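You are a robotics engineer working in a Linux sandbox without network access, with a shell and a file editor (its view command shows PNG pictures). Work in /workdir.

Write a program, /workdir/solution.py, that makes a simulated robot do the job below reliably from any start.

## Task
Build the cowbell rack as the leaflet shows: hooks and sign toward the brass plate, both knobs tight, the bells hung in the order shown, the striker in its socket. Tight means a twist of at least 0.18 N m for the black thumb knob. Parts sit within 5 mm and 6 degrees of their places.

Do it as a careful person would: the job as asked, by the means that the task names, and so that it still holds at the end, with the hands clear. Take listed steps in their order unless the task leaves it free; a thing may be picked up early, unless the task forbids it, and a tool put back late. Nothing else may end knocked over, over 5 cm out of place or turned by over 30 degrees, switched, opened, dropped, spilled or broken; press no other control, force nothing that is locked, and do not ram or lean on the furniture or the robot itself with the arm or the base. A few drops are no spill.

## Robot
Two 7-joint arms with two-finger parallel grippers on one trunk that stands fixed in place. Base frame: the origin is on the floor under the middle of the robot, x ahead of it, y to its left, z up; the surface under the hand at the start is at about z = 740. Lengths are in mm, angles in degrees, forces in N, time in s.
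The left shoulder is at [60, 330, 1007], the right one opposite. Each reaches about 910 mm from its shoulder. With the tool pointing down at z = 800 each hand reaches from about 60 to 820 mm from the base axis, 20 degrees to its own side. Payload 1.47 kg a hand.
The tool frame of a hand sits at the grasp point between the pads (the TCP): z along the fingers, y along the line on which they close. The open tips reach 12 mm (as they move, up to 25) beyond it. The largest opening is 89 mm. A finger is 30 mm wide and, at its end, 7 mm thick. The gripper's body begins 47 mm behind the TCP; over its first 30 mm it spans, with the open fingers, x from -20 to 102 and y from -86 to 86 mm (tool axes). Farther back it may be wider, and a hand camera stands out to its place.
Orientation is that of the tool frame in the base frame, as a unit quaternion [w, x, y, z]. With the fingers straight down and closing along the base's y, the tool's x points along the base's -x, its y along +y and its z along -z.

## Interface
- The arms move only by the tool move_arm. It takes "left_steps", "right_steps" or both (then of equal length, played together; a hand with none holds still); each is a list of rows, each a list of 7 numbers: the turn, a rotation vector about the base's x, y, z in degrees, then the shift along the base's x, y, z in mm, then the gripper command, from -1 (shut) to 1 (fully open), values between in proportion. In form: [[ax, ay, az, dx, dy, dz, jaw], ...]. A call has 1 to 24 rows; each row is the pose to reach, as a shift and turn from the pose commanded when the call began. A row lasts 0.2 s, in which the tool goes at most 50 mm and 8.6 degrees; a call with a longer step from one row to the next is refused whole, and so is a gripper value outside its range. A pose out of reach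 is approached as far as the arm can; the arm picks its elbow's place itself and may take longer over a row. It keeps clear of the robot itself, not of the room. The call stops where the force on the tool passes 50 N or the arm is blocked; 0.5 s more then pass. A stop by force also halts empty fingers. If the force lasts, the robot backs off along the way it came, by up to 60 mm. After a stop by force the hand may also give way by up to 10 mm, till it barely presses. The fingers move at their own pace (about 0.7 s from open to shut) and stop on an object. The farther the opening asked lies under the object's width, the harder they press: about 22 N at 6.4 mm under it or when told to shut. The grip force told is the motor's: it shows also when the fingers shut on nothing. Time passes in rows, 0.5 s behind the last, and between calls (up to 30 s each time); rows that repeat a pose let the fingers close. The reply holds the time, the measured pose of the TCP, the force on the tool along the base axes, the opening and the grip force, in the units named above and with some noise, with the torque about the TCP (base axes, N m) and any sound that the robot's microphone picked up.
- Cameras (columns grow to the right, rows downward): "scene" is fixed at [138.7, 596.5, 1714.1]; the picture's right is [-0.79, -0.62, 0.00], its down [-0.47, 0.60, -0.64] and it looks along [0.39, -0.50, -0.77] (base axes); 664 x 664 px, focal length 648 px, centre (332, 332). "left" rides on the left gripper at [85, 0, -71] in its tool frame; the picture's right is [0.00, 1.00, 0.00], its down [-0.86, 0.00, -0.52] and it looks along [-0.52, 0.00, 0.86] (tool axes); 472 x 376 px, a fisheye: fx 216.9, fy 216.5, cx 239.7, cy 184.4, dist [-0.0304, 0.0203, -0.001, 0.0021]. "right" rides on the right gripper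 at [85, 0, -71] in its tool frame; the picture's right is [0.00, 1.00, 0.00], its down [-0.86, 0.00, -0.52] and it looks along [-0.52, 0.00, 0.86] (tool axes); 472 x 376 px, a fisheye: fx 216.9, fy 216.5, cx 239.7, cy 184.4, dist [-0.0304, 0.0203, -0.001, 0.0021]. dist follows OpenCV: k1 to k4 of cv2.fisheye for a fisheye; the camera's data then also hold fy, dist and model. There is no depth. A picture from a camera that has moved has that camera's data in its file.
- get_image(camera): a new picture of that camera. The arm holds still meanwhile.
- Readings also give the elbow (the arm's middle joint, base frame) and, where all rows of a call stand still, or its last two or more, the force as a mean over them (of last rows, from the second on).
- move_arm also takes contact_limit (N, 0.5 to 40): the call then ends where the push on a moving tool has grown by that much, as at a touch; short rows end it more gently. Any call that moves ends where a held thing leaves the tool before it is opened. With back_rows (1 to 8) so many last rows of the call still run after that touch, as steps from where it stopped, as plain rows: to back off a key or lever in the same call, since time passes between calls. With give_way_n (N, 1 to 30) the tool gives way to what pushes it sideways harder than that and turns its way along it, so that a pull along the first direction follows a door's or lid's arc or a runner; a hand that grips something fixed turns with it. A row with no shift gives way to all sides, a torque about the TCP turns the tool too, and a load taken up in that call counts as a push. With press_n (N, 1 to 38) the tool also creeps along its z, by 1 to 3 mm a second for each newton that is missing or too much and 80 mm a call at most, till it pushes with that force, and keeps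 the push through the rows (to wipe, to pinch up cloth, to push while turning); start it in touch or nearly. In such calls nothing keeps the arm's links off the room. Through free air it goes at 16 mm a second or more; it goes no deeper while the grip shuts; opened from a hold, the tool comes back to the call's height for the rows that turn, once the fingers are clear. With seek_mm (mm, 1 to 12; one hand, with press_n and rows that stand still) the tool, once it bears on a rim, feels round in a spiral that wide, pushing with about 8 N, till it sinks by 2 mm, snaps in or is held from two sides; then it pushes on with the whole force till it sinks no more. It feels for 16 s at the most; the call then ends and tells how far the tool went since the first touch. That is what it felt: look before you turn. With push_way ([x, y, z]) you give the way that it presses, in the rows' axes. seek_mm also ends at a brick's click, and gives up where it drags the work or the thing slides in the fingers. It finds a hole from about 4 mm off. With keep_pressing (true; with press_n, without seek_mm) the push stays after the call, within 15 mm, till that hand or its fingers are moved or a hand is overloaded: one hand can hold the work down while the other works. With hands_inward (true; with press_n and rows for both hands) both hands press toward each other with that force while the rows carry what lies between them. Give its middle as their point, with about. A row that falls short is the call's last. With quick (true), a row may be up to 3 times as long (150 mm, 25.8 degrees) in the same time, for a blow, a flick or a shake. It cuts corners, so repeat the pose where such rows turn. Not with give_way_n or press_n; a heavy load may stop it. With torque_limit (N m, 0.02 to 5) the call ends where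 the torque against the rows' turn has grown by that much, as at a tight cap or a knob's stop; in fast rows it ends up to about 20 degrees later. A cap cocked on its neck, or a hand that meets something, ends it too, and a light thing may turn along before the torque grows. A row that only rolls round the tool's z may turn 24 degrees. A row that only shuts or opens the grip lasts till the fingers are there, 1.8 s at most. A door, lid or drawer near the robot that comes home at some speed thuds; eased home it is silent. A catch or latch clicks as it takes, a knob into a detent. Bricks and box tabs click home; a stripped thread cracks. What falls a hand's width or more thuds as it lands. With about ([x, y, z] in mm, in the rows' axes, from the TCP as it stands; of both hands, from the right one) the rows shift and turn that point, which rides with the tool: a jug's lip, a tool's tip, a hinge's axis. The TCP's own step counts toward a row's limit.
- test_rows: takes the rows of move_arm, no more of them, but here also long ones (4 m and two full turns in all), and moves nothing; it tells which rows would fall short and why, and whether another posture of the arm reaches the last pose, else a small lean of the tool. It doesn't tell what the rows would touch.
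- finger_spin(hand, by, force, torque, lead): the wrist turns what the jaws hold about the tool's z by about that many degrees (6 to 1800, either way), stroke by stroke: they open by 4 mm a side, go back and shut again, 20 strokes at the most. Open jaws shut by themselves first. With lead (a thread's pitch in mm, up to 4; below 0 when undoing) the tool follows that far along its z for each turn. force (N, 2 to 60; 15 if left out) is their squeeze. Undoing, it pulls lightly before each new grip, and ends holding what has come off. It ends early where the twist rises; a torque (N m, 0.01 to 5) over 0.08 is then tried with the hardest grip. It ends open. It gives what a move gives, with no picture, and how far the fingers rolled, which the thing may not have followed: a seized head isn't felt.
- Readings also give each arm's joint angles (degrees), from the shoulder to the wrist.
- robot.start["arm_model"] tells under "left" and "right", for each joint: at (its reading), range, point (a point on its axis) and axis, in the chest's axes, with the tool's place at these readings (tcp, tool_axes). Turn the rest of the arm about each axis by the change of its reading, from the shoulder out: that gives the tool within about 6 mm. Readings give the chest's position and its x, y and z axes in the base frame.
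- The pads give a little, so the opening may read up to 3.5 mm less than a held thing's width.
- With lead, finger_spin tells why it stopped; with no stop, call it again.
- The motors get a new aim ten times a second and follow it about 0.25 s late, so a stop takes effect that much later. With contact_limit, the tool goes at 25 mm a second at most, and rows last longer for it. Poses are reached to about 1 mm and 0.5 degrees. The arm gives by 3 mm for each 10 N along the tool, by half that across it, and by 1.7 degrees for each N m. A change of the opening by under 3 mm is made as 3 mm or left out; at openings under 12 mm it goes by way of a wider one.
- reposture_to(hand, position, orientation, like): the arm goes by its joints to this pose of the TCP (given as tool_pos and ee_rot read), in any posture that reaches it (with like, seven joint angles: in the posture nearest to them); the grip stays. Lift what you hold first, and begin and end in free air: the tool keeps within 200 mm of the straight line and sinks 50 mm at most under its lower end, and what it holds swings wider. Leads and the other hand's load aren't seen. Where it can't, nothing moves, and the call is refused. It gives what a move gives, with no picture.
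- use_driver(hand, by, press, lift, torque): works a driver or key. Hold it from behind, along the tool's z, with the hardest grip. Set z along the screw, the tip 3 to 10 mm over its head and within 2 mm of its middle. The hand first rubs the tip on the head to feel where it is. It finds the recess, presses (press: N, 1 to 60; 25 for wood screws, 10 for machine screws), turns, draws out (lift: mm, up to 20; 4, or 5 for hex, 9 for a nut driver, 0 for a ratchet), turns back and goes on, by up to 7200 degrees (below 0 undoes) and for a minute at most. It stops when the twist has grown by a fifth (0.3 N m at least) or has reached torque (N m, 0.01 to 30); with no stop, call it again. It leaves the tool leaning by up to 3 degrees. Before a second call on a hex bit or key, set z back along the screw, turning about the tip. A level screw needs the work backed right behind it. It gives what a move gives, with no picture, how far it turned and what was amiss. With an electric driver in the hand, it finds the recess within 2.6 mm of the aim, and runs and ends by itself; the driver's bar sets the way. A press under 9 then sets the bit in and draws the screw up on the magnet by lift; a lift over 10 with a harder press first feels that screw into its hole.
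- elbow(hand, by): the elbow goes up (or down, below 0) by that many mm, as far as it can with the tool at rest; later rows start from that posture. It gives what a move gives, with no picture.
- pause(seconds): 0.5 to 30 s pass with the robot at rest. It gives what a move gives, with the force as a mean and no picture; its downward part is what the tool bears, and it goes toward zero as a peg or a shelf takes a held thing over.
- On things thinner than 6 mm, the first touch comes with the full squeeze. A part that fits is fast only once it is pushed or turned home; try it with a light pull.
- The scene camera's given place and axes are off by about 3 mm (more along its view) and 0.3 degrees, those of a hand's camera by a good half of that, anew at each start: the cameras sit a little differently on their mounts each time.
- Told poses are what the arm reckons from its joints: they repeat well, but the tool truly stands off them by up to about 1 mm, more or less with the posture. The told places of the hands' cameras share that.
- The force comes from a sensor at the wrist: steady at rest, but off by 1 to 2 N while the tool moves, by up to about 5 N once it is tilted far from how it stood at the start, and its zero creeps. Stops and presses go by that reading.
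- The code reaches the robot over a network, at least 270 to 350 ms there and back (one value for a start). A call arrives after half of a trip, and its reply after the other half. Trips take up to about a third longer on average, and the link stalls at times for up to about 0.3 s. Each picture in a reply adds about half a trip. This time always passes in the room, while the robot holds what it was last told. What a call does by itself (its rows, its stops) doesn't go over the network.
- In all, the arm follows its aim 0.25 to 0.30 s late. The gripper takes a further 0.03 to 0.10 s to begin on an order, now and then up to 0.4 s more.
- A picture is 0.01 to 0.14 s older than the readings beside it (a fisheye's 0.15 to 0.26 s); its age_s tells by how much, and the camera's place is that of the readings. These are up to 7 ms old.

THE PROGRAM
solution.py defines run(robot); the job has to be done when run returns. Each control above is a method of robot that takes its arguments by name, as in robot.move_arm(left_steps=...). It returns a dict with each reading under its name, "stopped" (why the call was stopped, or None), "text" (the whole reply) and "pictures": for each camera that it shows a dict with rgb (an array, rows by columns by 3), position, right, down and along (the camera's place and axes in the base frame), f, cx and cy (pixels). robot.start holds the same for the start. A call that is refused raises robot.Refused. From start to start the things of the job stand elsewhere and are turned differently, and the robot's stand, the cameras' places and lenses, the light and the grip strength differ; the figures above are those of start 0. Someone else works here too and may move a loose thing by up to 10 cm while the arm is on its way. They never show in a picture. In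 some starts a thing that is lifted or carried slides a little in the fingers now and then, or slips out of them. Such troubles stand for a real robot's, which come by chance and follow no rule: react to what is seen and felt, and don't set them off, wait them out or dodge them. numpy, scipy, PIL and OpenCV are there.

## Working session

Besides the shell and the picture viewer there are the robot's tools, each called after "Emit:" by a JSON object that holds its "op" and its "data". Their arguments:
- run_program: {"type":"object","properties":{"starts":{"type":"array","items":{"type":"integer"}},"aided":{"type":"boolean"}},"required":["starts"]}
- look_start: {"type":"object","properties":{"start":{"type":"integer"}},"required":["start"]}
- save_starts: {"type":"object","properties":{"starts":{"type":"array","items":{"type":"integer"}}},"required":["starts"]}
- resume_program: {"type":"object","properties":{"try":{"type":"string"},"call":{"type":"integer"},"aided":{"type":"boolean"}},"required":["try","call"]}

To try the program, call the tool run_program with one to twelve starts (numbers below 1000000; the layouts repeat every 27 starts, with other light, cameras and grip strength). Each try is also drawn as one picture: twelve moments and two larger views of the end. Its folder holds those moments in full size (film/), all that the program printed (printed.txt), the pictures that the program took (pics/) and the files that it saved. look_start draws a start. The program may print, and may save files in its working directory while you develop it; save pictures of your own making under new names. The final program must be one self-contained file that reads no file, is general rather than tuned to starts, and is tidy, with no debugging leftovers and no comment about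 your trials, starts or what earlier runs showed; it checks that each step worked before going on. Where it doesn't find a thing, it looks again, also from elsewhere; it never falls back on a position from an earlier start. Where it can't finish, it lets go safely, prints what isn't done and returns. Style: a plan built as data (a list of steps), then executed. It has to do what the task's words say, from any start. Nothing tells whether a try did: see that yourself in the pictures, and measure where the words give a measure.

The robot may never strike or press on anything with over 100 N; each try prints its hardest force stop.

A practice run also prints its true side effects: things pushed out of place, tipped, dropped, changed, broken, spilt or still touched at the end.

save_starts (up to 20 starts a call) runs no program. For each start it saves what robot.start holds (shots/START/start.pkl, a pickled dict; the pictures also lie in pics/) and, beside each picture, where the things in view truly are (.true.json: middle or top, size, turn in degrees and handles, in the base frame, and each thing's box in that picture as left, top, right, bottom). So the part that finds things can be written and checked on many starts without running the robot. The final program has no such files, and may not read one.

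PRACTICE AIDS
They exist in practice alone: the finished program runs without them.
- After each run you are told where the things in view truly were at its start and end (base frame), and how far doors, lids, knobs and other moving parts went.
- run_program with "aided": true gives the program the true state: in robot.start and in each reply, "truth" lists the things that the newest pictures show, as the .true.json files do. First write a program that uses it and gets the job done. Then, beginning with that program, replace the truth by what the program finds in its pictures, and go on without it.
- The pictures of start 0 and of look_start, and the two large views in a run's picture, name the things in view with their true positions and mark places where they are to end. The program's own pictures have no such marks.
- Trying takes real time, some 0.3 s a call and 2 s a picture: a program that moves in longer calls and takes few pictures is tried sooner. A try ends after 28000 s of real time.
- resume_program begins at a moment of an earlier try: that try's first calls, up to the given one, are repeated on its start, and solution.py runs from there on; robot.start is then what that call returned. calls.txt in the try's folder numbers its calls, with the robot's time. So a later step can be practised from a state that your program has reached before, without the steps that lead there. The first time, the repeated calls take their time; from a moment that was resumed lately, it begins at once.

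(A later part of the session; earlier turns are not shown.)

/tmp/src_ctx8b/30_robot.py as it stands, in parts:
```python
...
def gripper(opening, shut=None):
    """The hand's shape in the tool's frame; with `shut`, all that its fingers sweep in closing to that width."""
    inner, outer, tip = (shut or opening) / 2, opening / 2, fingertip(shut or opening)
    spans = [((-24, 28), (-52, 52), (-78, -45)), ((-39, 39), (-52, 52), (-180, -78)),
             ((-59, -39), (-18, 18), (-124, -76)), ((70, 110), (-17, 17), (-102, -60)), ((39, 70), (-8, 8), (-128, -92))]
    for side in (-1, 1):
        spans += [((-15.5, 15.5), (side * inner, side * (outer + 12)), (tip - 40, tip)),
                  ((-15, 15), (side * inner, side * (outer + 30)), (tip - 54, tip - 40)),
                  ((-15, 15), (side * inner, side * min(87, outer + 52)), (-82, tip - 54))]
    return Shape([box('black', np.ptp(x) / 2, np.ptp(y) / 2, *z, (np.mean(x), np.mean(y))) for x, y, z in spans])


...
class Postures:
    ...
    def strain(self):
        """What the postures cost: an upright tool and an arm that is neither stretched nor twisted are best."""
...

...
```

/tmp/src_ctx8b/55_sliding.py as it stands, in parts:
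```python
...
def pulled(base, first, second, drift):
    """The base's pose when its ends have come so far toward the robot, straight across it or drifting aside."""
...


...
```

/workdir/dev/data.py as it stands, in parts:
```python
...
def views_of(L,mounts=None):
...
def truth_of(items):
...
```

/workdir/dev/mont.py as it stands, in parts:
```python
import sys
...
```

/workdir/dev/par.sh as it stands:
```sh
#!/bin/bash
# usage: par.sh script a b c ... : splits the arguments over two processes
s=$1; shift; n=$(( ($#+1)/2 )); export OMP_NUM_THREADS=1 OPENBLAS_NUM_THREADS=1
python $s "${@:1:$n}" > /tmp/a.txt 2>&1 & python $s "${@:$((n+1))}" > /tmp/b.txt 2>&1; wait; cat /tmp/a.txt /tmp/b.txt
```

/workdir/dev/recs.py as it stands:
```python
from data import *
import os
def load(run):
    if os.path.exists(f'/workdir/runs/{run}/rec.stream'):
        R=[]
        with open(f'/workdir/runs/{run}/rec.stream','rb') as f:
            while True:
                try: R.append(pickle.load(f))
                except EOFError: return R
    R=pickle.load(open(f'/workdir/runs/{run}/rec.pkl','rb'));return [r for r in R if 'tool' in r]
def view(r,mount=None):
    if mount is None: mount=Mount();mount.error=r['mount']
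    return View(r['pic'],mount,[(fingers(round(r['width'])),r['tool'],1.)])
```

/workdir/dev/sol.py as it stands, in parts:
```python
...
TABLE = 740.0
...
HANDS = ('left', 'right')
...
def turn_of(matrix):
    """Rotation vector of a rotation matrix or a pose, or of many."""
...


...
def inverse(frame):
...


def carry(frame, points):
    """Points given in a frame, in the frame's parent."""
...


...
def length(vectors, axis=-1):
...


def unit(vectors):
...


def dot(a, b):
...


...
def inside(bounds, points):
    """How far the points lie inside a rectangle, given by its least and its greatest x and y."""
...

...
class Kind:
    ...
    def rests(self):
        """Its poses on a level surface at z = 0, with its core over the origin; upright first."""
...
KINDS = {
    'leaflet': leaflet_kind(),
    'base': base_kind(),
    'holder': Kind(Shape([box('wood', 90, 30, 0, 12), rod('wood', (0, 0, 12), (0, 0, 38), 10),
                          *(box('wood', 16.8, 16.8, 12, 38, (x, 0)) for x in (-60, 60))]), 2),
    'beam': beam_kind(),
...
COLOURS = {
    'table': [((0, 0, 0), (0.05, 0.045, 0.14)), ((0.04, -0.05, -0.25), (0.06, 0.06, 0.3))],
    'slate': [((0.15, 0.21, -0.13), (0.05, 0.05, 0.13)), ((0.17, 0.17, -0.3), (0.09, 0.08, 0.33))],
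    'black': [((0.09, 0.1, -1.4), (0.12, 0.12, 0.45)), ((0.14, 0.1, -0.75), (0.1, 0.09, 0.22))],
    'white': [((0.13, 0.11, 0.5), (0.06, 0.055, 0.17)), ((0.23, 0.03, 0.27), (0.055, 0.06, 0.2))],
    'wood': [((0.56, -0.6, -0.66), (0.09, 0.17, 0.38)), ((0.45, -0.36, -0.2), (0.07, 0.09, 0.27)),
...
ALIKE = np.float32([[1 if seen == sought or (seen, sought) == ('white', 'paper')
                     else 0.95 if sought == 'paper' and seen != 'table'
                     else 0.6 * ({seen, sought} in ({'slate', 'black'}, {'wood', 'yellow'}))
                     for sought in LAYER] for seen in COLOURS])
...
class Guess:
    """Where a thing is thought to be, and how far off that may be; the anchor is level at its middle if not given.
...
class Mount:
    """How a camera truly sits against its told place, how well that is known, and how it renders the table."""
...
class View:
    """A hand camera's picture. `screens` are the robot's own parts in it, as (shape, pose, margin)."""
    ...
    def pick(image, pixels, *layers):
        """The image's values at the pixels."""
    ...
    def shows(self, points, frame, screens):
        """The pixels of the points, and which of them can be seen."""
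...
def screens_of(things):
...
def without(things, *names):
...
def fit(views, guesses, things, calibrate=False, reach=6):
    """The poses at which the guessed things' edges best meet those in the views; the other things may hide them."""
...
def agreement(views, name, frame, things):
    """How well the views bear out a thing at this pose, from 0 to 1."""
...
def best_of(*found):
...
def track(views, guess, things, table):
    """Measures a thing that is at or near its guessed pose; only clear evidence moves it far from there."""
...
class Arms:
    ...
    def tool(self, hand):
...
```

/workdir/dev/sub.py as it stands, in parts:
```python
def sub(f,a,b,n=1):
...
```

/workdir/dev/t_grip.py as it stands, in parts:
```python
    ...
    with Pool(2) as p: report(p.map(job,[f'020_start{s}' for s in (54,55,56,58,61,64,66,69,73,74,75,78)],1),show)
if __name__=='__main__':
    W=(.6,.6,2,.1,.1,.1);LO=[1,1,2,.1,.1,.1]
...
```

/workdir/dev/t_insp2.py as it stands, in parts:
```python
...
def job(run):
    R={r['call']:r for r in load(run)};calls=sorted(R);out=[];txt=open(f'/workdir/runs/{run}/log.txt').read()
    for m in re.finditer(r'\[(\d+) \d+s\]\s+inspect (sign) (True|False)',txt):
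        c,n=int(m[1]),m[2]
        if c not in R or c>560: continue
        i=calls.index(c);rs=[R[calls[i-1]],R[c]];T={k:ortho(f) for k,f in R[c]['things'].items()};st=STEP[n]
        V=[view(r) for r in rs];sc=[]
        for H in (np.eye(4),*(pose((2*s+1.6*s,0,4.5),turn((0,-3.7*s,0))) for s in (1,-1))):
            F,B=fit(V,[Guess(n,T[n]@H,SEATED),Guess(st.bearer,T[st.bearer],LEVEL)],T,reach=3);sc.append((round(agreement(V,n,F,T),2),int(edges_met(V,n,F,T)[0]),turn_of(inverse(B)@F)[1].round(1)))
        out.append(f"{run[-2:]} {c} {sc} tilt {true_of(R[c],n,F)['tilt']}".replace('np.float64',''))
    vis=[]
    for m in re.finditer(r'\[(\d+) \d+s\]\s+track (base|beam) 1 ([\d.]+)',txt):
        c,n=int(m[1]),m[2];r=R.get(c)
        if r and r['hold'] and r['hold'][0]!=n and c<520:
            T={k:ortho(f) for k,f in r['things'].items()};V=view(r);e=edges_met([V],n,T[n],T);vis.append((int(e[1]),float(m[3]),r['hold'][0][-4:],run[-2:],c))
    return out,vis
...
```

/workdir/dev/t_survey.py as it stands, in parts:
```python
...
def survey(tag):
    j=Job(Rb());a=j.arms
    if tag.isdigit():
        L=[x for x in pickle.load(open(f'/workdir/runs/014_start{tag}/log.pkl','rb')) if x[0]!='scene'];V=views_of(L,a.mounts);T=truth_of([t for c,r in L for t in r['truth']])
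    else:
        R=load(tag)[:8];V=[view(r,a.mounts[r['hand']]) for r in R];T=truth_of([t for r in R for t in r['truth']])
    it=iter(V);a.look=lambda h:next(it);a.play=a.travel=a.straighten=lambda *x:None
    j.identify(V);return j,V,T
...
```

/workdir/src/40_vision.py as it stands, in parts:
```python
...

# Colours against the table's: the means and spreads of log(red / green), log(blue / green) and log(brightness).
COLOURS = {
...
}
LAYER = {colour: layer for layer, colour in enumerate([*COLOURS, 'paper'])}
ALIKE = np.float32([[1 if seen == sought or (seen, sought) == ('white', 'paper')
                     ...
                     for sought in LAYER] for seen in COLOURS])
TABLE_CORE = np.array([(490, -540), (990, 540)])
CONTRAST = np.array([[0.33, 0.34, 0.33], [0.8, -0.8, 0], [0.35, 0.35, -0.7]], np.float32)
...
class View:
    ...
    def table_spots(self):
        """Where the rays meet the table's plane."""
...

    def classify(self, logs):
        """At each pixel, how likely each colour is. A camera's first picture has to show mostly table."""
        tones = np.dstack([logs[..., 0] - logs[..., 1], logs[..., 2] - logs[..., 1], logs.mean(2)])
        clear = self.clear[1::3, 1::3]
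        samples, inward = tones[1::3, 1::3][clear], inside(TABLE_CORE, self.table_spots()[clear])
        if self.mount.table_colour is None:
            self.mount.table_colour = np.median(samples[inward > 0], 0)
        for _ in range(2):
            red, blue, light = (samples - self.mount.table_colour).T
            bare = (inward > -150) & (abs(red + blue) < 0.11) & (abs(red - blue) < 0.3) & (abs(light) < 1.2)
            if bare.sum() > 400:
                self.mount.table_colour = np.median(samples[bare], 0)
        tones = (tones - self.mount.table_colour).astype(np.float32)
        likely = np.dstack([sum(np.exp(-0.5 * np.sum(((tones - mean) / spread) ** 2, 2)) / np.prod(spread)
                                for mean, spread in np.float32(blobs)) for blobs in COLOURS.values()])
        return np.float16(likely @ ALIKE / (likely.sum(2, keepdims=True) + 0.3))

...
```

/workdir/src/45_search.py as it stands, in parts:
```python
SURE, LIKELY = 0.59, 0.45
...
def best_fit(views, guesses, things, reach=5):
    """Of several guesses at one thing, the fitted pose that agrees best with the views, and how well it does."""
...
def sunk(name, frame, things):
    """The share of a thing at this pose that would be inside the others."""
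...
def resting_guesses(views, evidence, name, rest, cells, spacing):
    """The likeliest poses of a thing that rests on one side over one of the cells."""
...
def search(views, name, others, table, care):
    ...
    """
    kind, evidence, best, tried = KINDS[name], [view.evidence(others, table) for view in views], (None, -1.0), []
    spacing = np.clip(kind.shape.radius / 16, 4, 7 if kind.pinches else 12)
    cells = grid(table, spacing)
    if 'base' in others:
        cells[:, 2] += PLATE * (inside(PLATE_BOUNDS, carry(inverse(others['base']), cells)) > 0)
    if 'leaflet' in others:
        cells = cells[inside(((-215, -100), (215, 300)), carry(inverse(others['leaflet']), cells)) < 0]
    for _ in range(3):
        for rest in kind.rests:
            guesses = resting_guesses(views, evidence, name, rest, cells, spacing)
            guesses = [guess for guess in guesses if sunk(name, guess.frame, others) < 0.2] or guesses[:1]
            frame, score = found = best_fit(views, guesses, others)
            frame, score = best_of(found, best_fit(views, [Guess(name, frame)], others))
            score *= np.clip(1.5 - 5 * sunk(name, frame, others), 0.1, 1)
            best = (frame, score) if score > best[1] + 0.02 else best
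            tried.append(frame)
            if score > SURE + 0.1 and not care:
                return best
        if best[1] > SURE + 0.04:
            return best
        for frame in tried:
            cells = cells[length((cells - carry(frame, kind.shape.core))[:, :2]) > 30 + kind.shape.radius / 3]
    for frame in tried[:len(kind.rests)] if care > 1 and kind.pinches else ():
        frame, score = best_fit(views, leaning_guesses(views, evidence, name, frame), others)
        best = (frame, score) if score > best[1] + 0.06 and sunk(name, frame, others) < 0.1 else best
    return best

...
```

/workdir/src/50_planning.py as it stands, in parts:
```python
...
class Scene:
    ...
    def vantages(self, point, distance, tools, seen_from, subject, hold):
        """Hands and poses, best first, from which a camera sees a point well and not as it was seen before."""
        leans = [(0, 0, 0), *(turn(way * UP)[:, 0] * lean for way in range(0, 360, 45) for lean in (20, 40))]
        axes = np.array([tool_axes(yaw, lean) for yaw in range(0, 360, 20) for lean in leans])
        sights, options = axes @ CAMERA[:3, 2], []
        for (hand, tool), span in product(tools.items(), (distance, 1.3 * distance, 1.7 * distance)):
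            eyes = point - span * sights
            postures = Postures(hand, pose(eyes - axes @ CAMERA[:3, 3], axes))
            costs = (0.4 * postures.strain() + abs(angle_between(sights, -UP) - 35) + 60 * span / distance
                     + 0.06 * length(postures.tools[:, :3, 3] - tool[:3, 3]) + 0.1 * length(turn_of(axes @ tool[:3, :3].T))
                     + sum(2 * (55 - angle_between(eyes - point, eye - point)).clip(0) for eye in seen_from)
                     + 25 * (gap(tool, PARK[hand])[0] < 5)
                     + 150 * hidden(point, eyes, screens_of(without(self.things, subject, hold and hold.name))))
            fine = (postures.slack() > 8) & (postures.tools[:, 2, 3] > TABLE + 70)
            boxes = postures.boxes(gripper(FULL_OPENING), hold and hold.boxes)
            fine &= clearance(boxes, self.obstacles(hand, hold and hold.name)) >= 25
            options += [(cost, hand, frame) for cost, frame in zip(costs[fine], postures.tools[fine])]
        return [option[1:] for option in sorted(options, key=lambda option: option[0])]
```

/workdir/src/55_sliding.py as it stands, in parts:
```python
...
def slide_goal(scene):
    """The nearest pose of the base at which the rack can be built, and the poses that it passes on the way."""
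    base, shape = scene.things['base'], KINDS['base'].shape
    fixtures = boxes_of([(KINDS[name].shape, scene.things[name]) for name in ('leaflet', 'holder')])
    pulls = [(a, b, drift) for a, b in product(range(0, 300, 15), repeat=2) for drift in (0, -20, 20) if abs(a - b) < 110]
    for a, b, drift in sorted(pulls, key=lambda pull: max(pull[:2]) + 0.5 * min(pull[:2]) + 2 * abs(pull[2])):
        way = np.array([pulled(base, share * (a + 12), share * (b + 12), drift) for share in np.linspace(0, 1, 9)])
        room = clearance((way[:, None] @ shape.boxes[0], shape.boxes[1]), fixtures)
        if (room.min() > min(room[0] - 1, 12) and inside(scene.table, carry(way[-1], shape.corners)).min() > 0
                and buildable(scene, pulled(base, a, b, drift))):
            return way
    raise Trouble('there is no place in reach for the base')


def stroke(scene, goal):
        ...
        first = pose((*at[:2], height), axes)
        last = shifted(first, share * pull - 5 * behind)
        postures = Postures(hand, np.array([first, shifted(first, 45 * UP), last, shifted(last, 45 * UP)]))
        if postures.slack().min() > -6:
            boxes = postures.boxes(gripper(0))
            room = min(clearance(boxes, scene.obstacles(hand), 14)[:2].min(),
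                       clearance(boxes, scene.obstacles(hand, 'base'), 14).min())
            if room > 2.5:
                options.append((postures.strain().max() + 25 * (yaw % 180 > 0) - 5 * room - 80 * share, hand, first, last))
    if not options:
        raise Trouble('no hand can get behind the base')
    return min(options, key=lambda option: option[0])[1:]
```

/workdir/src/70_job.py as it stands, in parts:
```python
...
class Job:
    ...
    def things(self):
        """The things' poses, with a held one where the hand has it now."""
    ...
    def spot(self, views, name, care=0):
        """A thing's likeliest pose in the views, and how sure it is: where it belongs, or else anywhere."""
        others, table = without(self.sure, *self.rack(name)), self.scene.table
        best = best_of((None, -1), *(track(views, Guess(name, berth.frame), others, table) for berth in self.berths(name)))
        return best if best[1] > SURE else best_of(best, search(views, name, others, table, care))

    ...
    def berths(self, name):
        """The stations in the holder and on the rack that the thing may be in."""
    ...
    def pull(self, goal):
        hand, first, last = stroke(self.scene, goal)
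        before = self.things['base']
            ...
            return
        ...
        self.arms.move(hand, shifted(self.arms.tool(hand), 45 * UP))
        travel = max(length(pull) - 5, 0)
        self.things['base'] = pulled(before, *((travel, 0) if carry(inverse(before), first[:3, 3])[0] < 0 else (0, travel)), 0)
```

View /tmp/a.png

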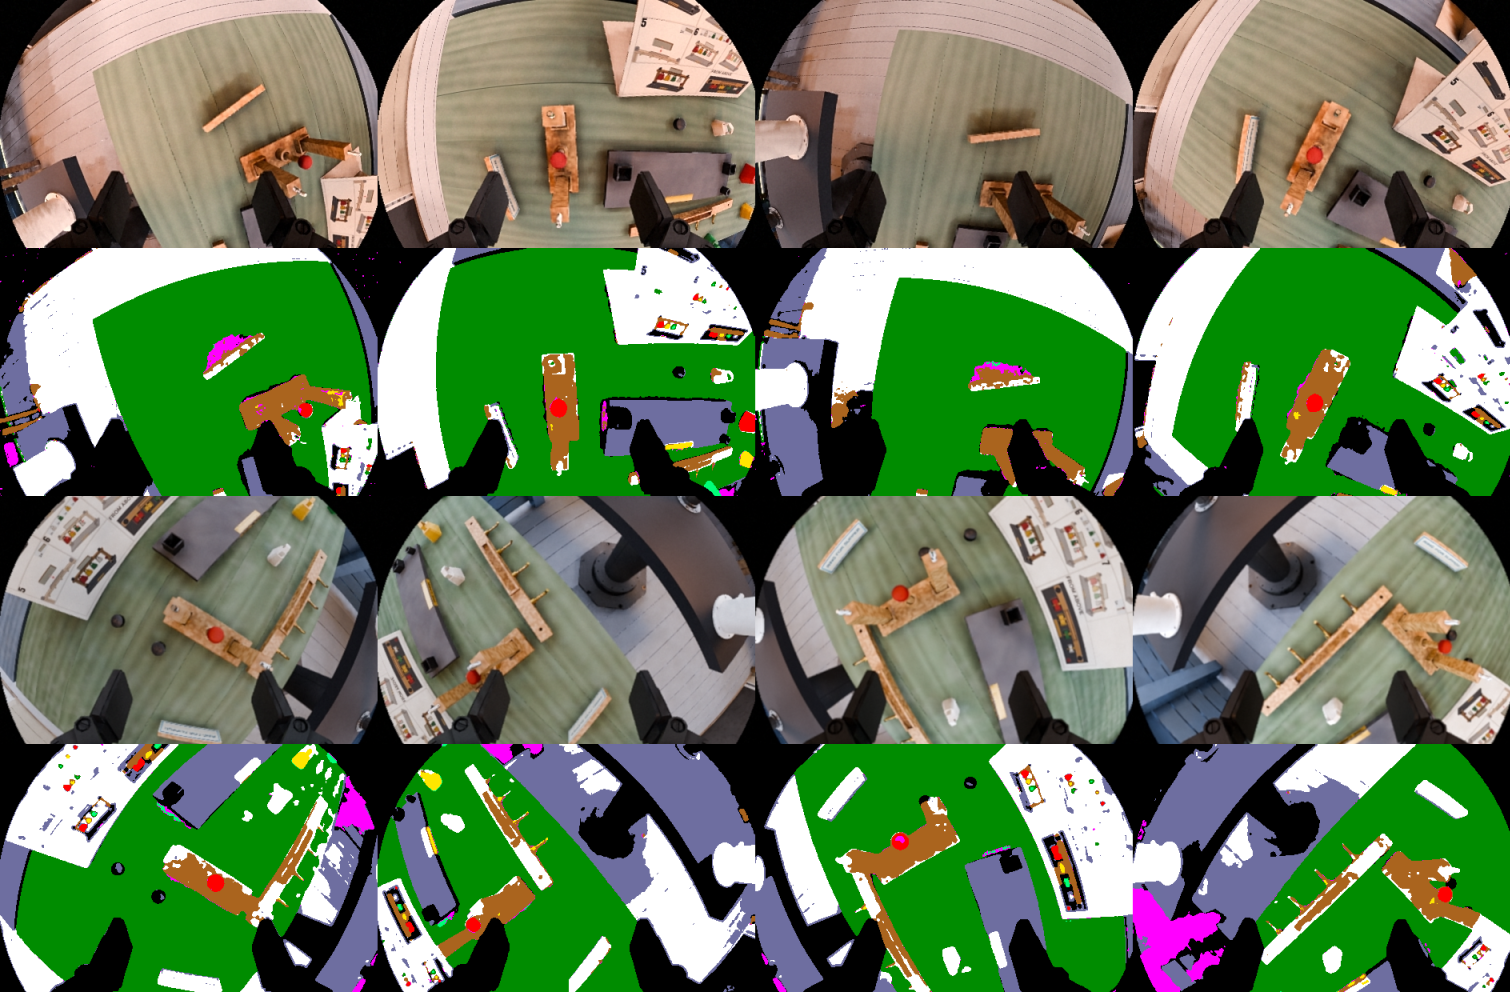

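```bash
cd /workdir && ls dev | tr '\n' ' '; python -c "import sklearn" ; cat > dev/t_tones.py <<'E'
"""Collects colour samples (tones against the table, absolute light) by class from recorded runs."""
from recs import *
import glob
cl=View.classify
def classify(s,logs):
    r=cl(s,logs);s.tones=np.dstack([logs[...,0]-logs[...,1],logs[...,2]-logs[...,1],logs.mean(2)]);s.ref=s.mount.table_colour.copy();return r
View.classify=classify
rng=np.random.default_rng(0)
for tag in sys.argv[1:]:
    out=[];M={h:Mount() for h in HANDS}
    if tag.isdigit():
        L=[x for x in pickle.load(open(f'/workdir/runs/014_start{tag}/log.pkl','rb')) if x[0]!='scene'];V=views_of(L,M);T=truth_of([t for c,r in L for t in r['truth']]);items=[]
    else:
        R=load(tag);V=[view(r,M[r['hand']]) for r in R[:8]];T=truth_of([t for r in R[:8] for t in r['truth']]);items=[]
    G=[Guess(n,F) for n,F in T.items() if n!='leaflet']
    for _ in range(2): T.update(zip([g.name for g in G],fit(V,G,T,True)));G=[Guess(g.name,T[g.name]) for g in G]
    items=[(v,T,set(T)) for v in V]
    if not tag.isdigit():
        for r in R[8:][::3]:
            if len(r['things'])<14 or not r['truth']: continue
            M[r['hand']].error=r['mount'];v=view(r,M[r['hand']]);v.mount=Mount();v.mount.error=r['mount'];ok=set()
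            for n,F in r['things'].items():
                m=carry(F,KINDS[n].shape.middle);key=n.split()[0] if 'bell' in n else n.split()[-1]
                if any(length(m-x['centre'])<2.5 for x in r['truth'] if key in x['name'].split()): ok.add(n)
            items.append((v,r['things'],ok))
    for k,(v,T,ok) in enumerate(items):
        eye=v.frame
        for n in ok:
            F=T[n];sh=KINDS[n].shape;pl,no,la=sh.skin
            facing=dot(unit(carry(inverse(F),eye[:3,3])-pl),no).clip(0)
            px,seen=v.shows(carry(F,pl),eye,[(sh,F,-.15),*screens_of(without(T,n))])
            w=facing*seen*min(1,300/length(eye[:3,3]-carry(F,sh.middle)))**2
            keep=rng.random(len(w))<w*(1 if k<8 else .5)
            t=v.pick(v.tones,px[keep]);out.append(np.c_[t-v.ref,t[:,2],la[keep],np.full(len(t),list(KINDS).index(n)),np.full(len(t),k)])
        pts=np.c_[rng.uniform(490,990,150),rng.uniform(-540,540,150),np.full(150,TABLE)]
        if 'leaflet' not in T: pts=pts[(pts[:,0]<750)|(abs(pts[:,1])>420)]
        px,seen=v.shows(pts,eye,[(KINDS[n].shape,F,3) for n,F in T.items()]);seen&=v.pick(v.clear,px)&(length(pts-eye[:3,3])<520)
        t=v.pick(v.tones,px[seen]);out.append(np.c_[t-v.ref,t[:,2],np.zeros(len(t)),np.full(len(t),-1),np.full(len(t),k)])
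    np.save(f'/workdir/v/tones_{tag}.npy',np.vstack(out).astype('f4'))
E
time dev/par.sh dev/t_tones.py $(ls -d runs/019_* runs/020_* runs/024_* | sed 's/runs.//' | shuf --random-source=dev/sol.py) 0 1 2 3 4 5 6 7 8 9 10 11 | tail; ls v/tones* | wc -l
```

```text
__pycache__ data.py dims.py fitter.py geo.py hand0.py lg.sh lx.sh mock.py models0.py mont.py par.sh quick.py recs.py shapes.py showfit.py sol.py sol_x.py sub.py t_95.py t_bias.py t_bias2.py t_cal.py t_cal2.py t_cal3.py t_cast.py t_class.py t_cls.py t_col.py t_dbg.py t_dbg2.py t_grip.py t_grip2.py t_grip3.py t_grip4.py t_hold.py t_insp.py t_insp2.py t_knobs.py t_lay.py t_lf.py t_near.py t_p.py t_p2.py t_plan.py t_plan2.py t_reach.py t_route.py t_search.py t_slide.py t_slides.py t_survey.py t_tilt.py t_tones.py t_v.py topmap.py util.py wrap.py x_beam.py x_helix.py x_servo.py x_survey.py 49Traceback (most recent call last):
  File "<string>", line 1, in <module>
    import sklearn
ModuleNotFoundError: No module named 'sklearn'

real	2m59.604s
user	4m56.357s
sys	0m2.506s
```

```bash
cd /workdir && cat > dev/t_gmm.py <<'E'
from data import *
import glob
fs=sorted(f for f in glob.glob('/workdir/v/tones_*.npy') if np.load(f).ndim==2 and np.load(f).shape[1]==7)
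D=[np.load(f) for f in fs];run=np.concatenate([np.full(len(d),i) for i,d in enumerate(D)]);D=np.vstack(D).astype(float)
lab=D[:,4].astype(int);thing=D[:,5].astype(int);names=list(COLOURS);print(len(fs),np.bincount(lab))
def dens(X,blobs): return np.array([w*np.exp(-.5*np.sum(((X-m)@np.linalg.inv(np.linalg.cholesky(C)).T)**2,1))/np.sqrt(np.linalg.det(C)) for w,m,C in blobs]).T
def post(X,model,floor):
    L=np.array([dens(X,b).sum(1) for b in model]).T;return L/(L.sum(1,keepdims=True)+floor)
def report(X,model,floor,title):
    P=post(X,model,floor);A=P@ALIKE;own=A[np.arange(len(X)),lab];print(title)
    print('  own',{n:round(own[lab==k].mean(),2) for k,n in enumerate(names)})
    print('  worst run',{n:np.sort([own[(lab==k)&(run==r)].mean() for r in range(len(fs))])[[0,3]].round(2).tolist() for k,n in enumerate(names)})
    print('  ',{(a,b):round(P[lab==i,j].mean(),2) for i,a in enumerate(names) for j,b in enumerate(names) if i!=j and P[lab==i,j].mean()>.04})
old=[[(1,np.array(m,float),np.diag(np.square(s))) for m,s in b] for b in COLOURS.values()]
def em(X,model,full,floor,it=25,free=False):
    keep=np.concatenate([np.random.default_rng(0).permutation(np.flatnonzero(lab==k))[:15000] for k in range(8)]);X=X[keep];l=lab[keep]
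    for _ in range(it):
        P=[dens(X,b) for b in model];tot=sum(p.sum(1) for p in P);new=[]
        for k,p in enumerate(P):
            m=l==k;own=p[m].sum(1);r=p[m]/(own+.15*(tot[m]-own)+floor)[:,None];bl=[]
            for j in range(r.shape[1]):
                w=r[:,j];mu=w@X[m]/w.sum();d=X[m]-mu;C=(d.T*w)@d/w.sum()+np.eye(X.shape[1])*.02**2
                bl.append((2*w.sum()/r.sum() if free else 1,mu,C if full else np.diag(np.diag(C))))
            new.append(bl)
        model=new
    return model
if __name__=='__main__':
    X=D[:,:3];report(X,old,.3,'old')
    report(X,em(X,old,False,.3),.3,'diag')
    report(X,em(X,old,True,.3),.3,'full')
    X4=np.c_[X,D[:,3]-4.7];m4=[[(1,np.r_[m,m[2]],np.diag(np.r_[np.diag(C),C[2,2]+.05])) for w,m,C in b] for b in old]
    report(X4,em(X4,m4,True,.6),.6,'full4')
    Xa=np.c_[X[:,:2],D[:,3]-4.7];report(Xa,em(Xa,old,False,.3),.3,'diag abs')
    B=np.array([[1,1,0],[1,-1,0],[0,0,1.]]);Xr=X@B.T;mr=[[(1,B@m,np.diag(np.diag(B@C@B.T))) for w,m,C in b] for b in old];report(Xr,em(Xr,mr,False,.15),.15,'diag rot')
E
time python dev/t_gmm.py | sed 's/np.float64//g; s/[()]//g'
```

```text
48 [35033 50673 24540 19754 77641 25547 19160 14004 16233]
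old
  own {'table': 0.94, 'slate': 0.94, 'black': 0.85, 'white': 0.86, 'wood': 0.89, 'yellow': 0.86, 'red': 0.92, 'green': 0.93}
  worst run {'table': [0.87, 0.91], 'slate': [0.9, 0.92], 'black': [0.79, 0.8], 'white': [0.66, 0.75], 'wood': [0.69, 0.79], 'yellow': [0.54, 0.78], 'red': [0.81, 0.89], 'green': [0.89, 0.9]}
   {'slate', 'black': 0.05, 'black', 'slate': 0.17, 'white', 'slate': 0.06, 'white', 'wood': 0.04, 'wood', 'white': 0.05, 'wood', 'yellow': 0.08, 'yellow', 'wood': 0.18}
diag
  own {'table': 0.95, 'slate': 0.92, 'black': 0.91, 'white': 0.89, 'wood': 0.9, 'yellow': 0.89, 'red': 0.91, 'green': 0.92}
  worst run {'table': [0.89, 0.91], 'slate': [0.88, 0.89], 'black': [0.85, 0.87], 'white': [0.67, 0.75], 'wood': [0.71, 0.83], 'yellow': [0.67, 0.85], 'red': [0.74, 0.87], 'green': [0.86, 0.88]}
   {'slate', 'black': 0.08, 'white', 'wood': 0.05, 'wood', 'yellow': 0.11, 'yellow', 'wood': 0.13}
full
  own {'table': 0.96, 'slate': 0.93, 'black': 0.92, 'white': 0.9, 'wood': 0.92, 'yellow': 0.92, 'red': 0.92, 'green': 0.93}
  worst run {'table': [0.93, 0.94], 'slate': [0.9, 0.91], 'black': [0.86, 0.88], 'white': [0.67, 0.79], 'wood': [0.75, 0.88], 'yellow': [0.72, 0.89], 'red': [0.87, 0.88], 'green': [0.86, 0.89]}
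   {'slate', 'black': 0.07, 'white', 'wood': 0.06, 'wood', 'yellow': 0.04, 'yellow', 'wood': 0.08}
full4
  own {'table': 0.97, 'slate': 0.93, 'black': 0.92, 'white': 0.91, 'wood': 0.93, 'yellow': 0.92, 'red': 0.93, 'green': 0.94}
  worst run {'table': [0.93, 0.95], 'slate': [0.89, 0.91], 'black': [0.86, 0.88], 'white': [0.67, 0.8], 'wood': [0.77, 0.89], 'yellow': [0.74, 0.88], 'red': [0.81, 0.87], 'green': [0.84, 0.89]}
   {'slate', 'black': 0.07, 'white', 'wood': 0.05, 'yellow', 'wood': 0.08}
diag abs
  own {'table': 0.95, 'slate': 0.89, 'black': 0.86, 'white': 0.85, 'wood': 0.89, 'yellow': 0.89, 'red': 0.9, 'green': 0.92}
  worst run {'table': [0.82, 0.88], 'slate': [0.51, 0.82], 'black': [0.74, 0.77], 'white': [0.53, 0.67], 'wood': [0.68, 0.81], 'yellow': [0.7, 0.85], 'red': [0.67, 0.85], 'green': [0.85, 0.87]}
   {'slate', 'black': 0.1, 'slate', 'white': 0.04, 'black', 'table': 0.05, 'black', 'slate': 0.1, 'white', 'slate': 0.06, 'white', 'wood': 0.04, 'wood', 'yellow': 0.11, 'yellow', 'wood': 0.13}
diag rot
  own {'table': 0.96, 'slate': 0.93, 'black': 0.92, 'white': 0.89, 'wood': 0.91, 'yellow': 0.9, 'red': 0.92, 'green': 0.91}
  worst run {'table': [0.92, 0.93], 'slate': [0.9, 0.9], 'black': [0.86, 0.88], 'white': [0.68, 0.74], 'wood': [0.79, 0.86], 'yellow': [0.65, 0.87], 'red': [0.82, 0.89], 'green': [0.83, 0.87]}
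   {'slate', 'black': 0.08, 'white', 'wood': 0.08, 'wood', 'yellow': 0.09, 'yellow', 'wood': 0.1}
real	0m11.818s
user	0m22.421s
sys	0m0.263s
```

```bash
cd /workdir && cat > dev/t_gmm2.py <<'E'
from t_gmm import *
from scipy.optimize import minimize
X=D[:,:3];B=np.array([[1,1,0],[1,-1,0],[0,0,1.]]);X=X@B.T
ex={'wood':[((.27,-.04,.35),(.05,.06,.2)),((.6,-.7,-1.2),(.15,.2,.3))],'white':[((.1,.13,0),(.06,.06,.25))],'table':[((.1,-.15,-.7),(.08,.1,.3))]}
m=[[(1,B@np.array(a,float),np.diag(np.diag(B@np.diag(np.square(s))@B.T))) for a,s in b+ex.get(n,[])] for n,b in COLOURS.items()]
m=em(X,m,False,.15,30);report(X,m,.15,'more')
own=(post(X,m,.15)@ALIKE)[np.arange(len(X)),lab]
for k in (3,4,5):
    v=np.array([own[(lab==k)&(run==r)].mean() for r in range(len(fs))]);print(names[k],[(fs[r][17:-4],v[r].round(2)) for r in np.argsort(v)[:4]])
for n,b in zip(names,m): print(n,[(tuple(mu.round(2).tolist()),tuple(np.sqrt(np.diag(C)).round(2).tolist())) for w,mu,C in b])
pickle.dump(m,open('/tmp/m.pkl','wb'))
E
python dev/t_gmm2.py | sed 's/np.float64//g'
```

```text
48 [35033 50673 24540 19754 77641 25547 19160 14004 16233]
more
  own {'table': (0.97), 'slate': (0.93), 'black': (0.91), 'white': (0.9), 'wood': (0.93), 'yellow': (0.89), 'red': (0.92), 'green': (0.91)}
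  worst run {'table': [0.92, 0.94], 'slate': [0.89, 0.9], 'black': [0.85, 0.88], 'white': [0.7, 0.77], 'wood': [0.8, 0.88], 'yellow': [0.63, 0.86], 'red': [0.82, 0.89], 'green': [0.83, 0.87]}
   {('slate', 'black'): (0.08), ('white', 'wood'): (0.07), ('wood', 'yellow'): (0.06), ('yellow', 'wood'): (0.13)}
white [('020_start69', (0.7)), ('024_start97', (0.75)), ('2', (0.77)), ('020_start66', (0.77))]
wood [('019_start17', (0.8)), ('024_start95', (0.83)), ('4', (0.86)), ('024_start103', (0.88))]
yellow [('019_start17', (0.63)), ('024_start89', (0.83)), ('020_start56', (0.85)), ('020_start58', (0.86))]
table [((-0.03, -0.07, -0.02), (0.04, 0.08, 0.12)), ((0.0, 0.01, 0.05), (0.03, 0.06, 0.09)), ((-0.0, 0.07, -0.21), (0.04, 0.11, 0.21))]
slate [((0.37, -0.1, -0.08), (0.05, 0.06, 0.09)), ((0.38, -0.07, -0.18), (0.05, 0.11, 0.14))]
black [((0.27, -0.01, -1.54), (0.14, 0.2, 0.42)), ((0.3, -0.02, -0.71), (0.11, 0.16, 0.19))]
white [((0.28, 0.01, 0.6), (0.05, 0.08, 0.12)), ((0.31, 0.16, 0.49), (0.05, 0.1, 0.24)), ((0.21, -0.01, 0.33), (0.04, 0.11, 0.18))]
wood [((0.07, 0.93, -0.32), (0.06, 0.14, 0.2)), ((0.14, 0.75, -0.01), (0.06, 0.14, 0.14)), ((0.17, 0.67, -0.22), (0.08, 0.17, 0.32)), ((0.24, 0.51, 0.35), (0.05, 0.15, 0.14)), ((-0.05, 1.23, -0.74), (0.13, 0.22, 0.33))]
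yellow [((-1.57, 2.57, -0.53), (0.31, 0.28, 0.21)), ((-0.62, 1.53, -0.29), (0.24, 0.31, 0.38)), ((-0.08, 0.71, 0.15), (0.12, 0.23, 0.29))]
red [((1.86, 2.29, -1.28), (0.43, 0.33, 0.24)), ((1.18, 1.19, -0.47), (0.35, 0.39, 0.37))]
green [((-2.02, -0.98, -1.06), (0.32, 0.39, 0.27)), ((-0.86, -0.31, -0.46), (0.38, 0.22, 0.45))]
```

```bash
cd /workdir && python - <<'E'
import sys,re;sys.path.insert(0,'dev')
from sub import sub
s=open('src/40_vision.py').read()
a=s.index("# Colours against the table's");b=s.index("LAYER = {")
s=s[:a]+'''# Colours against the table's: the means and spreads of log(red * blue / green^2), log(red / blue) and log(brightness).
COLOURS = {
    'table': [((0, -0.02, 0.02), (0.045, 0.09, 0.13)), ((0, 0.07, -0.21), (0.055, 0.13, 0.27))],
    'slate': [((0.37, -0.1, -0.08), (0.06, 0.07, 0.11)), ((0.38, -0.07, -0.2), (0.065, 0.13, 0.2))],
    'black': [((0.27, -0.01, -1.54), (0.16, 0.22, 0.45)), ((0.3, -0.02, -0.71), (0.12, 0.17, 0.21))],
    'white': [((0.28, 0.01, 0.6), (0.06, 0.09, 0.14)), ((0.31, 0.16, 0.49), (0.06, 0.11, 0.26)),
              ((0.21, -0.01, 0.33), (0.05, 0.12, 0.2))],
    'wood': [((0.07, 0.93, -0.32), (0.07, 0.16, 0.23)), ((0.14, 0.75, -0.01), (0.07, 0.16, 0.16)),
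             ((0.17, 0.67, -0.22), (0.09, 0.19, 0.36)), ((0.24, 0.49, 0.35), (0.06, 0.17, 0.16)),
             ((-0.05, 1.23, -0.74), (0.15, 0.25, 0.37))],
    'yellow': [((-1.57, 2.57, -0.53), (0.36, 0.33, 0.25)), ((-0.62, 1.53, -0.29), (0.28, 0.35, 0.4)),
               ((-0.08, 0.71, 0.15), (0.13, 0.25, 0.32))],
    'red': [((1.86, 2.29, -1.28), (0.48, 0.38, 0.28)), ((1.18, 1.19, -0.47), (0.38, 0.42, 0.4))],
    'green': [((-2.02, -0.98, -1.06), (0.38, 0.44, 0.31)), ((-0.86, -0.31, -0.46), (0.4, 0.25, 0.48))],
}
'''+s[b:]
a=s.index("    def classify(self, logs)");b=s.index("        tones = (tones - self.mount.table_colour)")
s=s[:a]+'''    def classify(self, logs):
        """At each pixel, how likely each colour is. A camera's first picture has to show mostly table."""
        tones, clear = logs @ TONES.T, self.clear[1::3, 1::3]
        samples, inward = tones[1::3, 1::3][clear], inside(TABLE_CORE, self.table_spots()[clear])
        if self.mount.table_colour is None:
            self.mount.table_colour = np.median(samples[inward > 0], 0)
        for _ in range(2):
            bare = (inward > -150) & np.all(abs(samples - self.mount.table_colour) < (0.11, 0.3, 1.2), 1)
            if bare.sum() > 400:
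                self.mount.table_colour = np.median(samples[bare], 0)
'''+s[b:]
s=s.replace("keepdims=True) + 0.3))","keepdims=True) + 0.15))")
s=s.replace("TABLE_CORE = np","TONES = np.array([[1, -2, 1], [1, 0, -1], [1 / 3, 1 / 3, 1 / 3]], np.float32)\nTABLE_CORE = np")
open('src/40_vision.py','w').write(s)
sub('src/30_robot.py','''             ((-59, -39), (-18, 18), (-124, -76)), ((70, 110), (-17, 17), (-102, -60)), ((39, 70), (-8, 8), (-128, -92))]''','''             ((-59, -39), (-18, 18), (-124, -76)), ((70, 110), (-17, 17), (-102, -60)),
             ((39, 70), (-8, 8), (-128, -92))]''')
sub('src/50_planning.py','''                     + 0.06 * length(postures.tools[:, :3, 3] - tool[:3, 3]) + 0.1 * length(turn_of(axes @ tool[:3, :3].T))
''','''                     + 0.06 * length((postures.tools - tool)[:, :3, 3]) + 0.1 * length(turn_of(axes @ tool[:3, :3].T))
''')
sub('src/55_sliding.py','''    pulls = [(a, b, drift) for a, b in product(range(0, 300, 15), repeat=2) for drift in (0, -20, 20) if abs(a - b) < 110]
''','''    pulls = [pull for pull in product(range(0, 300, 15), range(0, 300, 15), (0, -20, 20)) if np.ptp(pull[:2]) < 110]
''')
sub('src/55_sliding.py','''                options.append((postures.strain().max() + 25 * (yaw % 180 > 0) - 5 * room - 80 * share, hand, first, last))
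''','''                cost = postures.strain().max() + 25 * (yaw % 180 > 0) - 5 * room - 80 * share
                options.append((cost, hand, first, last))
''')
sub('src/70_job.py','''        best = best_of((None, -1), *(track(views, Guess(name, berth.frame), others, table) for berth in self.berths(name)))
''','''        berthed = [track(views, Guess(name, berth.frame), others, table) for berth in self.berths(name)]
        best = best_of((None, -1), *berthed)
''')
sub('src/70_job.py','''        travel = max(length(pull) - 5, 0)
        self.things['base'] = pulled(before, *((travel, 0) if carry(inverse(before), first[:3, 3])[0] < 0 else (0, travel)), 0)
''','''        ends = np.eye(2)[int(carry(inverse(before), first[:3, 3])[0] > 0)]
        self.things['base'] = pulled(before, *ends * max(length(pull) - 5, 0), 0)
''')
E
python build.py; awk 'length>120 {print FILENAME":"FNR}' src/*; dev/par.sh dev/t_survey.py 024_start95 019_start17 024_start89 024_start94 020_start75 020_start69 2 4 024_start97 024_start103 020_start66 019_start13 020_start58 019_start12 1 10
```

```text
2002 lines
024_start95 [903. -18.] -83 0.76 20 err 0.8 max 1.5 score min 0.74 med 0.78 
019_start17 [946. -69.] -94 0.76 32 err 0.7 max 1.5 score min 0.63 med 0.71 
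024_start89 [ 912. -122.] -89 0.79 25 err 0.9 max 1.8 score min 0.62 med 0.70 
024_start94 [869. 184.] -101 0.77 23 err 0.9 max 1.2 score min 0.60 med 0.78 
020_start75 [965.  70.] -86 0.69 22 err 1.3 max 2.2 score min 0.62 med 0.74 
020_start69 [ 973. -100.] -88 0.79 22 err 1.5 max 1.9 score min 0.66 med 0.80 
2 [911.   7.] -88 0.79 27 err 0.8 max 2.7 score min 0.57 med 0.78 
4 [956.  -9.] -94 0.74 23 err 1.2 max 1.9 score min 0.67 med 0.79 
024_start97 [959. 161.] -84 0.74 26 err 1.0 max 1.5 score min 0.67 med 0.79 
   second knob [ 22. 180.] 0.8
024_start103 [949.  41.] -82 0.75 21 err 1.4 max 22.0 score min 0.71 med 0.76 
020_start66 [938. -86.] -93 0.78 20 err 0.5 max 1.3 score min 0.72 med 0.79 
019_start13 [869. 183.] -101 0.8 20 err 1.2 max 1.5 score min 0.65 med 0.79 
020_start58 [955. -12.] -94 0.69 28 err 0.6 max 1.6 score min 0.64 med 0.75 
019_start12 [937. -88.] -93 0.77 23 err 1.4 max 1.9 score min 0.66 med 0.77 
1 [1064.  -62.] -95 0.67 20 err 1.1 max 1.7 score min 0.67 med 0.80 
10 [975. -65.] -86 0.78 21 err 0.6 max 1.2 score min 0.65 med 0.77 
```

```bash
cd /workdir && cat > dev/t_s103.py <<'E'
from t_survey import *
bf=sol.best_fit
def f(views,g,*a,**k):
    r=bf(views,g,*a,**k)
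    if 'knob' in g[0].name: print(g[0].name,len(g),r[0][:3,3],turn_of(r[0]).round(),round(r[1],2))
    return r
sol.best_fit=f
j,V,T=survey('024_start103');print(T['first knob'][:3,3],T['second knob'][:3,3])
for n in ('first knob','second knob'):
  F=fit(V,[Guess(n,T[n])],without(j.things,'first knob','second knob'))[0];print(F[:3,3],agreement(V,n,F,without(j.things,'first knob','second knob')))
E
python dev/t_s103.py
```

```text
first knob 3 [532.24 259.73 740.  ] [-0.  0. -2.] 0.82
first knob 1 [532.24 259.73 740.  ] [-0.  0. -2.] 0.82
second knob 3 [703.43 -81.7  760.  ] [-0. -0. 10.] 0.48
second knob 1 [703.81 -83.52 760.  ] [-0.  0. 10.] 0.48
second knob 3 [493.52 484.69 754.  ] [ 74.  66. -74.] 0.68
second knob 1 [493.47 484.64 754.  ] [ 74.  66. -74.] 0.68
second knob 3 [492.53 474.91 762.  ] [-177.  -32.    0.] 0.81
second knob 1 [492.53 474.83 762.  ] [-177.  -32.    0.] 0.81
[492. 475. 740.] [532. 258. 740.]
[492.2 476.7 740. ] 0.8250923043262975
[532.33 259.77 740.  ] 0.8232582044905005
```

```bash
cd /workdir && python - <<'E'
import sys,re;sys.path.insert(0,'dev')
from sub import sub
s=open('src/45_search.py').read()
a=s.index("    for _ in range(3):\n        for rest in kind.rests:");b=s.index("        if best[1] > SURE + 0.04:")
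s=s[:a]+'''
    def resting(rest, over):
        guesses = resting_guesses(views, evidence, name, rest, over, spacing)
        guesses = [guess for guess in guesses if sunk(name, guess.frame, others) < 0.2] or guesses[:1]
        first = best_fit(views, guesses, others)
        place, sure = best_of(first, best_fit(views, [Guess(name, first[0])], others))
        return place, sure * np.clip(1.5 - 5 * sunk(name, place, others), 0.1, 1)

    for _ in range(3):
        for rest in kind.rests:
            frame, score = found = resting(rest, cells)
            tried.append(frame)
            if score > max(best[1] + 0.02, LIKELY) and rest is not kind.rests[0]:
                nearest = np.argsort(length(cells - carry(frame, kind.shape.core)))[:100]
                upright = resting(kind.rests[0], cells[nearest])
                found = upright if upright[1] > score - (0.02 if care else 0.07) else found
            best = found if score > best[1] + 0.02 else best
            if best[1] > SURE + 0.1 and not care:
                return best
'''+s[b:]
open('src/45_search.py','w').write(s)
E
python build.py; dev/par.sh dev/t_survey.py 024_start103 2 ; cat dev/mock.py | head -120
```

```text
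2010 lines
024_start103 [949.  41.] -82 0.75 24 err 1.4 max 2.2 score min 0.71 med 0.76 
2 [911.   7.] -88 0.79 28 err 0.8 max 2.7 score min 0.57 med 0.78 
"""Kinematic stand-in for the robot: python mock.py layout[:drop-name:rest] ..."""
import os,sys,time
from data import *
import wrap as W, sol
TONE=dict(table=(0,0,0),slate=(.15,.21,-.35),black=(.1,.1,-1.),white=(.13,.11,.5),wood=(.45,-.4,-.1),yellow=(.45,-1.4,-.25),red=(1.6,-.15,-.9),green=(-1.1,-.45,-.8),paper=(.15,.1,.5));TONE[None]=(.15,.15,.2)
def rgb(c):
    a,b,l=np.array(TONE[c])+(-.17,-.12,4.8);g=l-(a+b)/3;return np.exp([g+a,g,g+b])-10
L0=pickle.load(open('/workdir/runs/014_start0/log.pkl','rb'))[0][1]['pictures']['right']
V0=View(L0,Mount(),[]);rows,cols=np.indices((376,472));x=(cols+.5-L0['cx'])/L0['f'];y=(rows+.5-L0['cy'])/L0['fy']
an=np.interp(np.hypot(x,y),V0.spread(np.linspace(0,1.5,80)),np.linspace(0,1.5,80));RAYS=np.dstack([unit(np.dstack([x,y]))*np.sin(an)[...,None],np.cos(an)]).reshape(-1,3).astype('f4')
def render(cam,placed,tb):
    d=RAYS@cam[:3,:3].T.astype('f4');e=cam[:3,3];t=(e[2]-TABLE)/np.maximum(-d[:,2],1e-3);im=np.where((inside(tb,e+d*t[:,None])>0)[:,None],rgb('table'),(60,80,130))
    for sh,F in placed:
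        B=inverse(F);eye=carry(B,e)
        for (c,lo,hi),pl in zip(sh.solids,sh.faces):
            p=np.vstack([lo,hi]);m=p.mean(0);r=length(p-m).max();v=carry(F,m)-e;D=length(v)
            i=np.flatnonzero(d@(v/D).astype('f4')>(np.sqrt(1-(r/D)**2) if D>r else -1))
            rate=d[i]@F[:3,:3]@pl[:,:3].T;cr=(pl[:,3]-pl[:,:3]@eye)/np.where(rate==0,1e-9,rate);en=np.where(rate<0,cr,-1e9);k=en.argmax(1);en=en.max(1)
            ok=(en>0)&(en<np.where(rate>=0,cr,1e9).min(1))&(en<t[i]);i=i[ok];t[i]=en[ok];n=pl[k[ok],:3]
            col=np.where(((n[:,1]<-.9)&bool(sh.front))[:,None],rgb(sh.front or c),rgb(c));im[i]=col*(.85+.4*(n@F[:3,:3].T@unit((.5,.35,.8))))[:,None]
    im=cv2.GaussianBlur(im.reshape(376,472,3),(0,0),.7)+np.random.normal(size=(376,472,1))*1.5
    return im.clip(0,255).astype('u1')
class Mock:
    class Refused(Exception): pass
    def __init__(s,n,drop=None,rest=0):
        s.T,s.tb=world(n);s.tool={h:PARK[h].copy() for h in HANDS};s.w={h:88.9 for h in HANDS};s.held=None;s.t=0;s.drop=drop;s.rest=int(rest);s.rng=np.random.default_rng(n)
        s.mount={h:twist(s.rng.normal(size=6)*[1.5,1.5,1.5,.2,.2,.2]) for h in HANDS};s.start=s.reply()
    def reply(s,stopped=None):
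        r=dict(stopped=stopped,t=round(s.t))
        for h in HANDS: r.update({h+'_tool_pos':s.tool[h][:3,3].tolist(),h+'_ee_rot':Rotation.from_matrix(s.tool[h][:3,:3]).as_quat(scalar_first=True).tolist(),h+'_grip_width':s.w[h],h+'_joint angles':[0]*7,h+'_wrist_force':[0,0,0],h+'_torque':[0,0,0]})
        return r
    def get_image(s,camera):
        c=s.tool[camera]@CAMERA;u,_,v=np.linalg.svd(c[:3,:3]);c[:3,:3]=u@v
        im=render(c@s.mount[camera],[(KINDS[n].shape,f) for n,f in s.T.items()]+[(fingers(round(s.w[camera])),s.tool[camera])],s.tb)
        return dict(pictures={camera:dict(L0,rgb=im,position=c[:3,3],right=c[:3,0],down=c[:3,1],along=c[:3,2])},truth=[dict(name=n,centre=carry(f,KINDS[n].shape.middle),yaw=round(turn_of(f)[2]),tilt=0) for n,f in s.T.items()])
    def reposture_to(s,hand,**k): s.tool[hand]=PARK[hand].copy();return s.reply()
    def finger_spin(s,hand,**k):
        if k['by']<0:
            n=s.held[0];s.T[n][2,3]+=6;s.tool[hand][2,3]+=6;return s.reply('off')
        n=s.held[0];s.held=None;s.w[hand]=42;dz=928-s.T[n][2,3];s.T[n][2,3]+=dz;s.tool[hand][2,3]+=dz;s.t+=150
        return s.reply('the twist at the wrist rose to the torque asked for')
    def floor(s,n):
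        F=s.T[n];low=carry(F,KINDS[n].shape.corners)[:,2].min();p=carry(inverse(s.T['base']),carry(F,KINDS[n].shape.core))
        if 'bell' in n and low>800: return 1
        if low>880 and n in('beam','sign','first knob','second knob'): return low-{'beam':910,'sign':928}.get(n,934)
        return low-(759.6 if inside(PLATE_BOUNDS,p)>0 else 740)
    def move_arm(s,left_steps=None,right_steps=None,**o):
        h='left' if left_steps else 'right';R=np.array(left_steps or right_steps);assert len(R)<=24,len(R);s.t+=.2*len(R)+.8
        Q=turn(np.vstack([[0,0,0],R[:,:3]]));assert length(np.diff(np.vstack([[0,0,0],R[:,3:6]]),axis=0)).max()<=50 and length(turn_of(Q[1:]@Q[:-1].transpose(0,2,1))).max()<=8.6,'long row'
        T0=s.tool[h].copy();want=(R[-1,6]+1)*44.45;stop=None
        for r in R:
            old=s.tool[h];s.tool[h]=pose(T0[:3,3]+r[3:6],turn(r[:3])@T0[:3,:3]);P=Postures(h,s.tool[h][None])
            if P.span[0]>648 or abs(P.roll[0])>170: W.log('MOCK out of reach',P.span,P.roll)
            if s.held and s.held[1]==h:
                n=s.held[0];s.T[n]=s.tool[h]@s.held[2];f=s.floor(n)
                if f<0 and o.get('contact_limit'): s.tool[h][2,3]-=f;s.T[n][2,3]-=f;stop='the force on the tool changed';break
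                if n==s.drop and s.T[n][2,3]>830:
                    s.drop=None;s.held=None;s.w[h]=0;k=KINDS[n]
                    for _ in range(200):
                        F=standing(*(s.T[n][:2,3]+s.rng.normal(size=2)*70),740,s.rng.uniform(0,360))@k.rests[s.rest]
                        if inside(s.tb,F[:3,3])>60 and clearance(((F@k.shape.boxes[0])[None],k.shape.boxes[1]),boxes_of([(KINDS[m].shape,f) for m,f in without(s.T,n).items()]))[0]>3: break
                    s.T[n]=F;return s.reply('the held thing left the tool')
            if s.w[h]<3 and o.get('contact_limit')==25:
                B=s.T['base'];d=(s.tool[h]-old)[:3,3]@B[:3,1]*-np.sign(B[0,1])*.9;s.T['base']=pulled(B,*((d,0) if carry(inverse(B),old[:3,3])[0]<0 else (0,d)),0)
            else:
                c=clearance(P.boxes(gripper(max(4,round(s.w[h])))),boxes_of([(KINDS[m].shape,f) for m,f in without(s.T,s.held and s.held[0]).items()]))[0]
                if c<0: W.log('MOCK collision',round(c,1),s.tool[h][:3,3])
        if s.held and s.held[1]==h:
            if want>s.w[h]: s.held=None;s.w[h]=want
        elif want<1 and s.w[h]>3:
            s.w[h]=0
            for n,F in s.T.items():
                for p in KINDS[n].pinches:
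                    c=carry(inverse(s.tool[h])@F,p.centre)
                    if abs(c[0])<14 and abs(c[1])<9 and -5<c[2]<25 and not s.held and ((abs(F[:3,2]@s.tool[h][:3,1])>.9)==(p.axis==2) if KINDS[n].folds>2 else abs(F[:3,p.axis]@s.tool[h][:3,1])>.9):
                        s.T[n]=shifted(F,-c[1]*s.tool[h][:3,1]);s.held=(n,h,inverse(s.tool[h])@s.T[n]);s.w[h]=p.width-1
        else: s.w[h]=want
        return s.reply(stop)
if __name__=='__main__':
    for a in sys.argv[1:]:
        d=f'/workdir/mock/{a.replace(" ","_")}';os.system(f'rm -rf {d};mkdir -p {d}');os.chdir(d);W.LOG=None;W.N[0]=0;W.REC.clear();t0=W.T0=time.time()
        p=a.replace('_',' ').split(':');m=Mock(int(p[0]),*p[1:]);W.run(m);t=open('log.txt').read();os.remove('rec.stream')
        print(a,len(W.JOB[0].built),'calls',W.N[0],'sim',round(m.t),'cpu',round(time.time()-t0),'MB',__import__('resource').getrusage(0).ru_maxrss//1000,{k:t.count(k) for k in('TROUBLE','RELAY','FIND','stroke','MOCK','ASIDE') if k in t},flush=True)
        if 0: print('   mount err',[np.r_[(e:=inverse(m.mount[h])@twist(W.JOB[0].arms.mounts[h].error))[:3,3],turn_of(e)*10].round(1) for h in HANDS])
```

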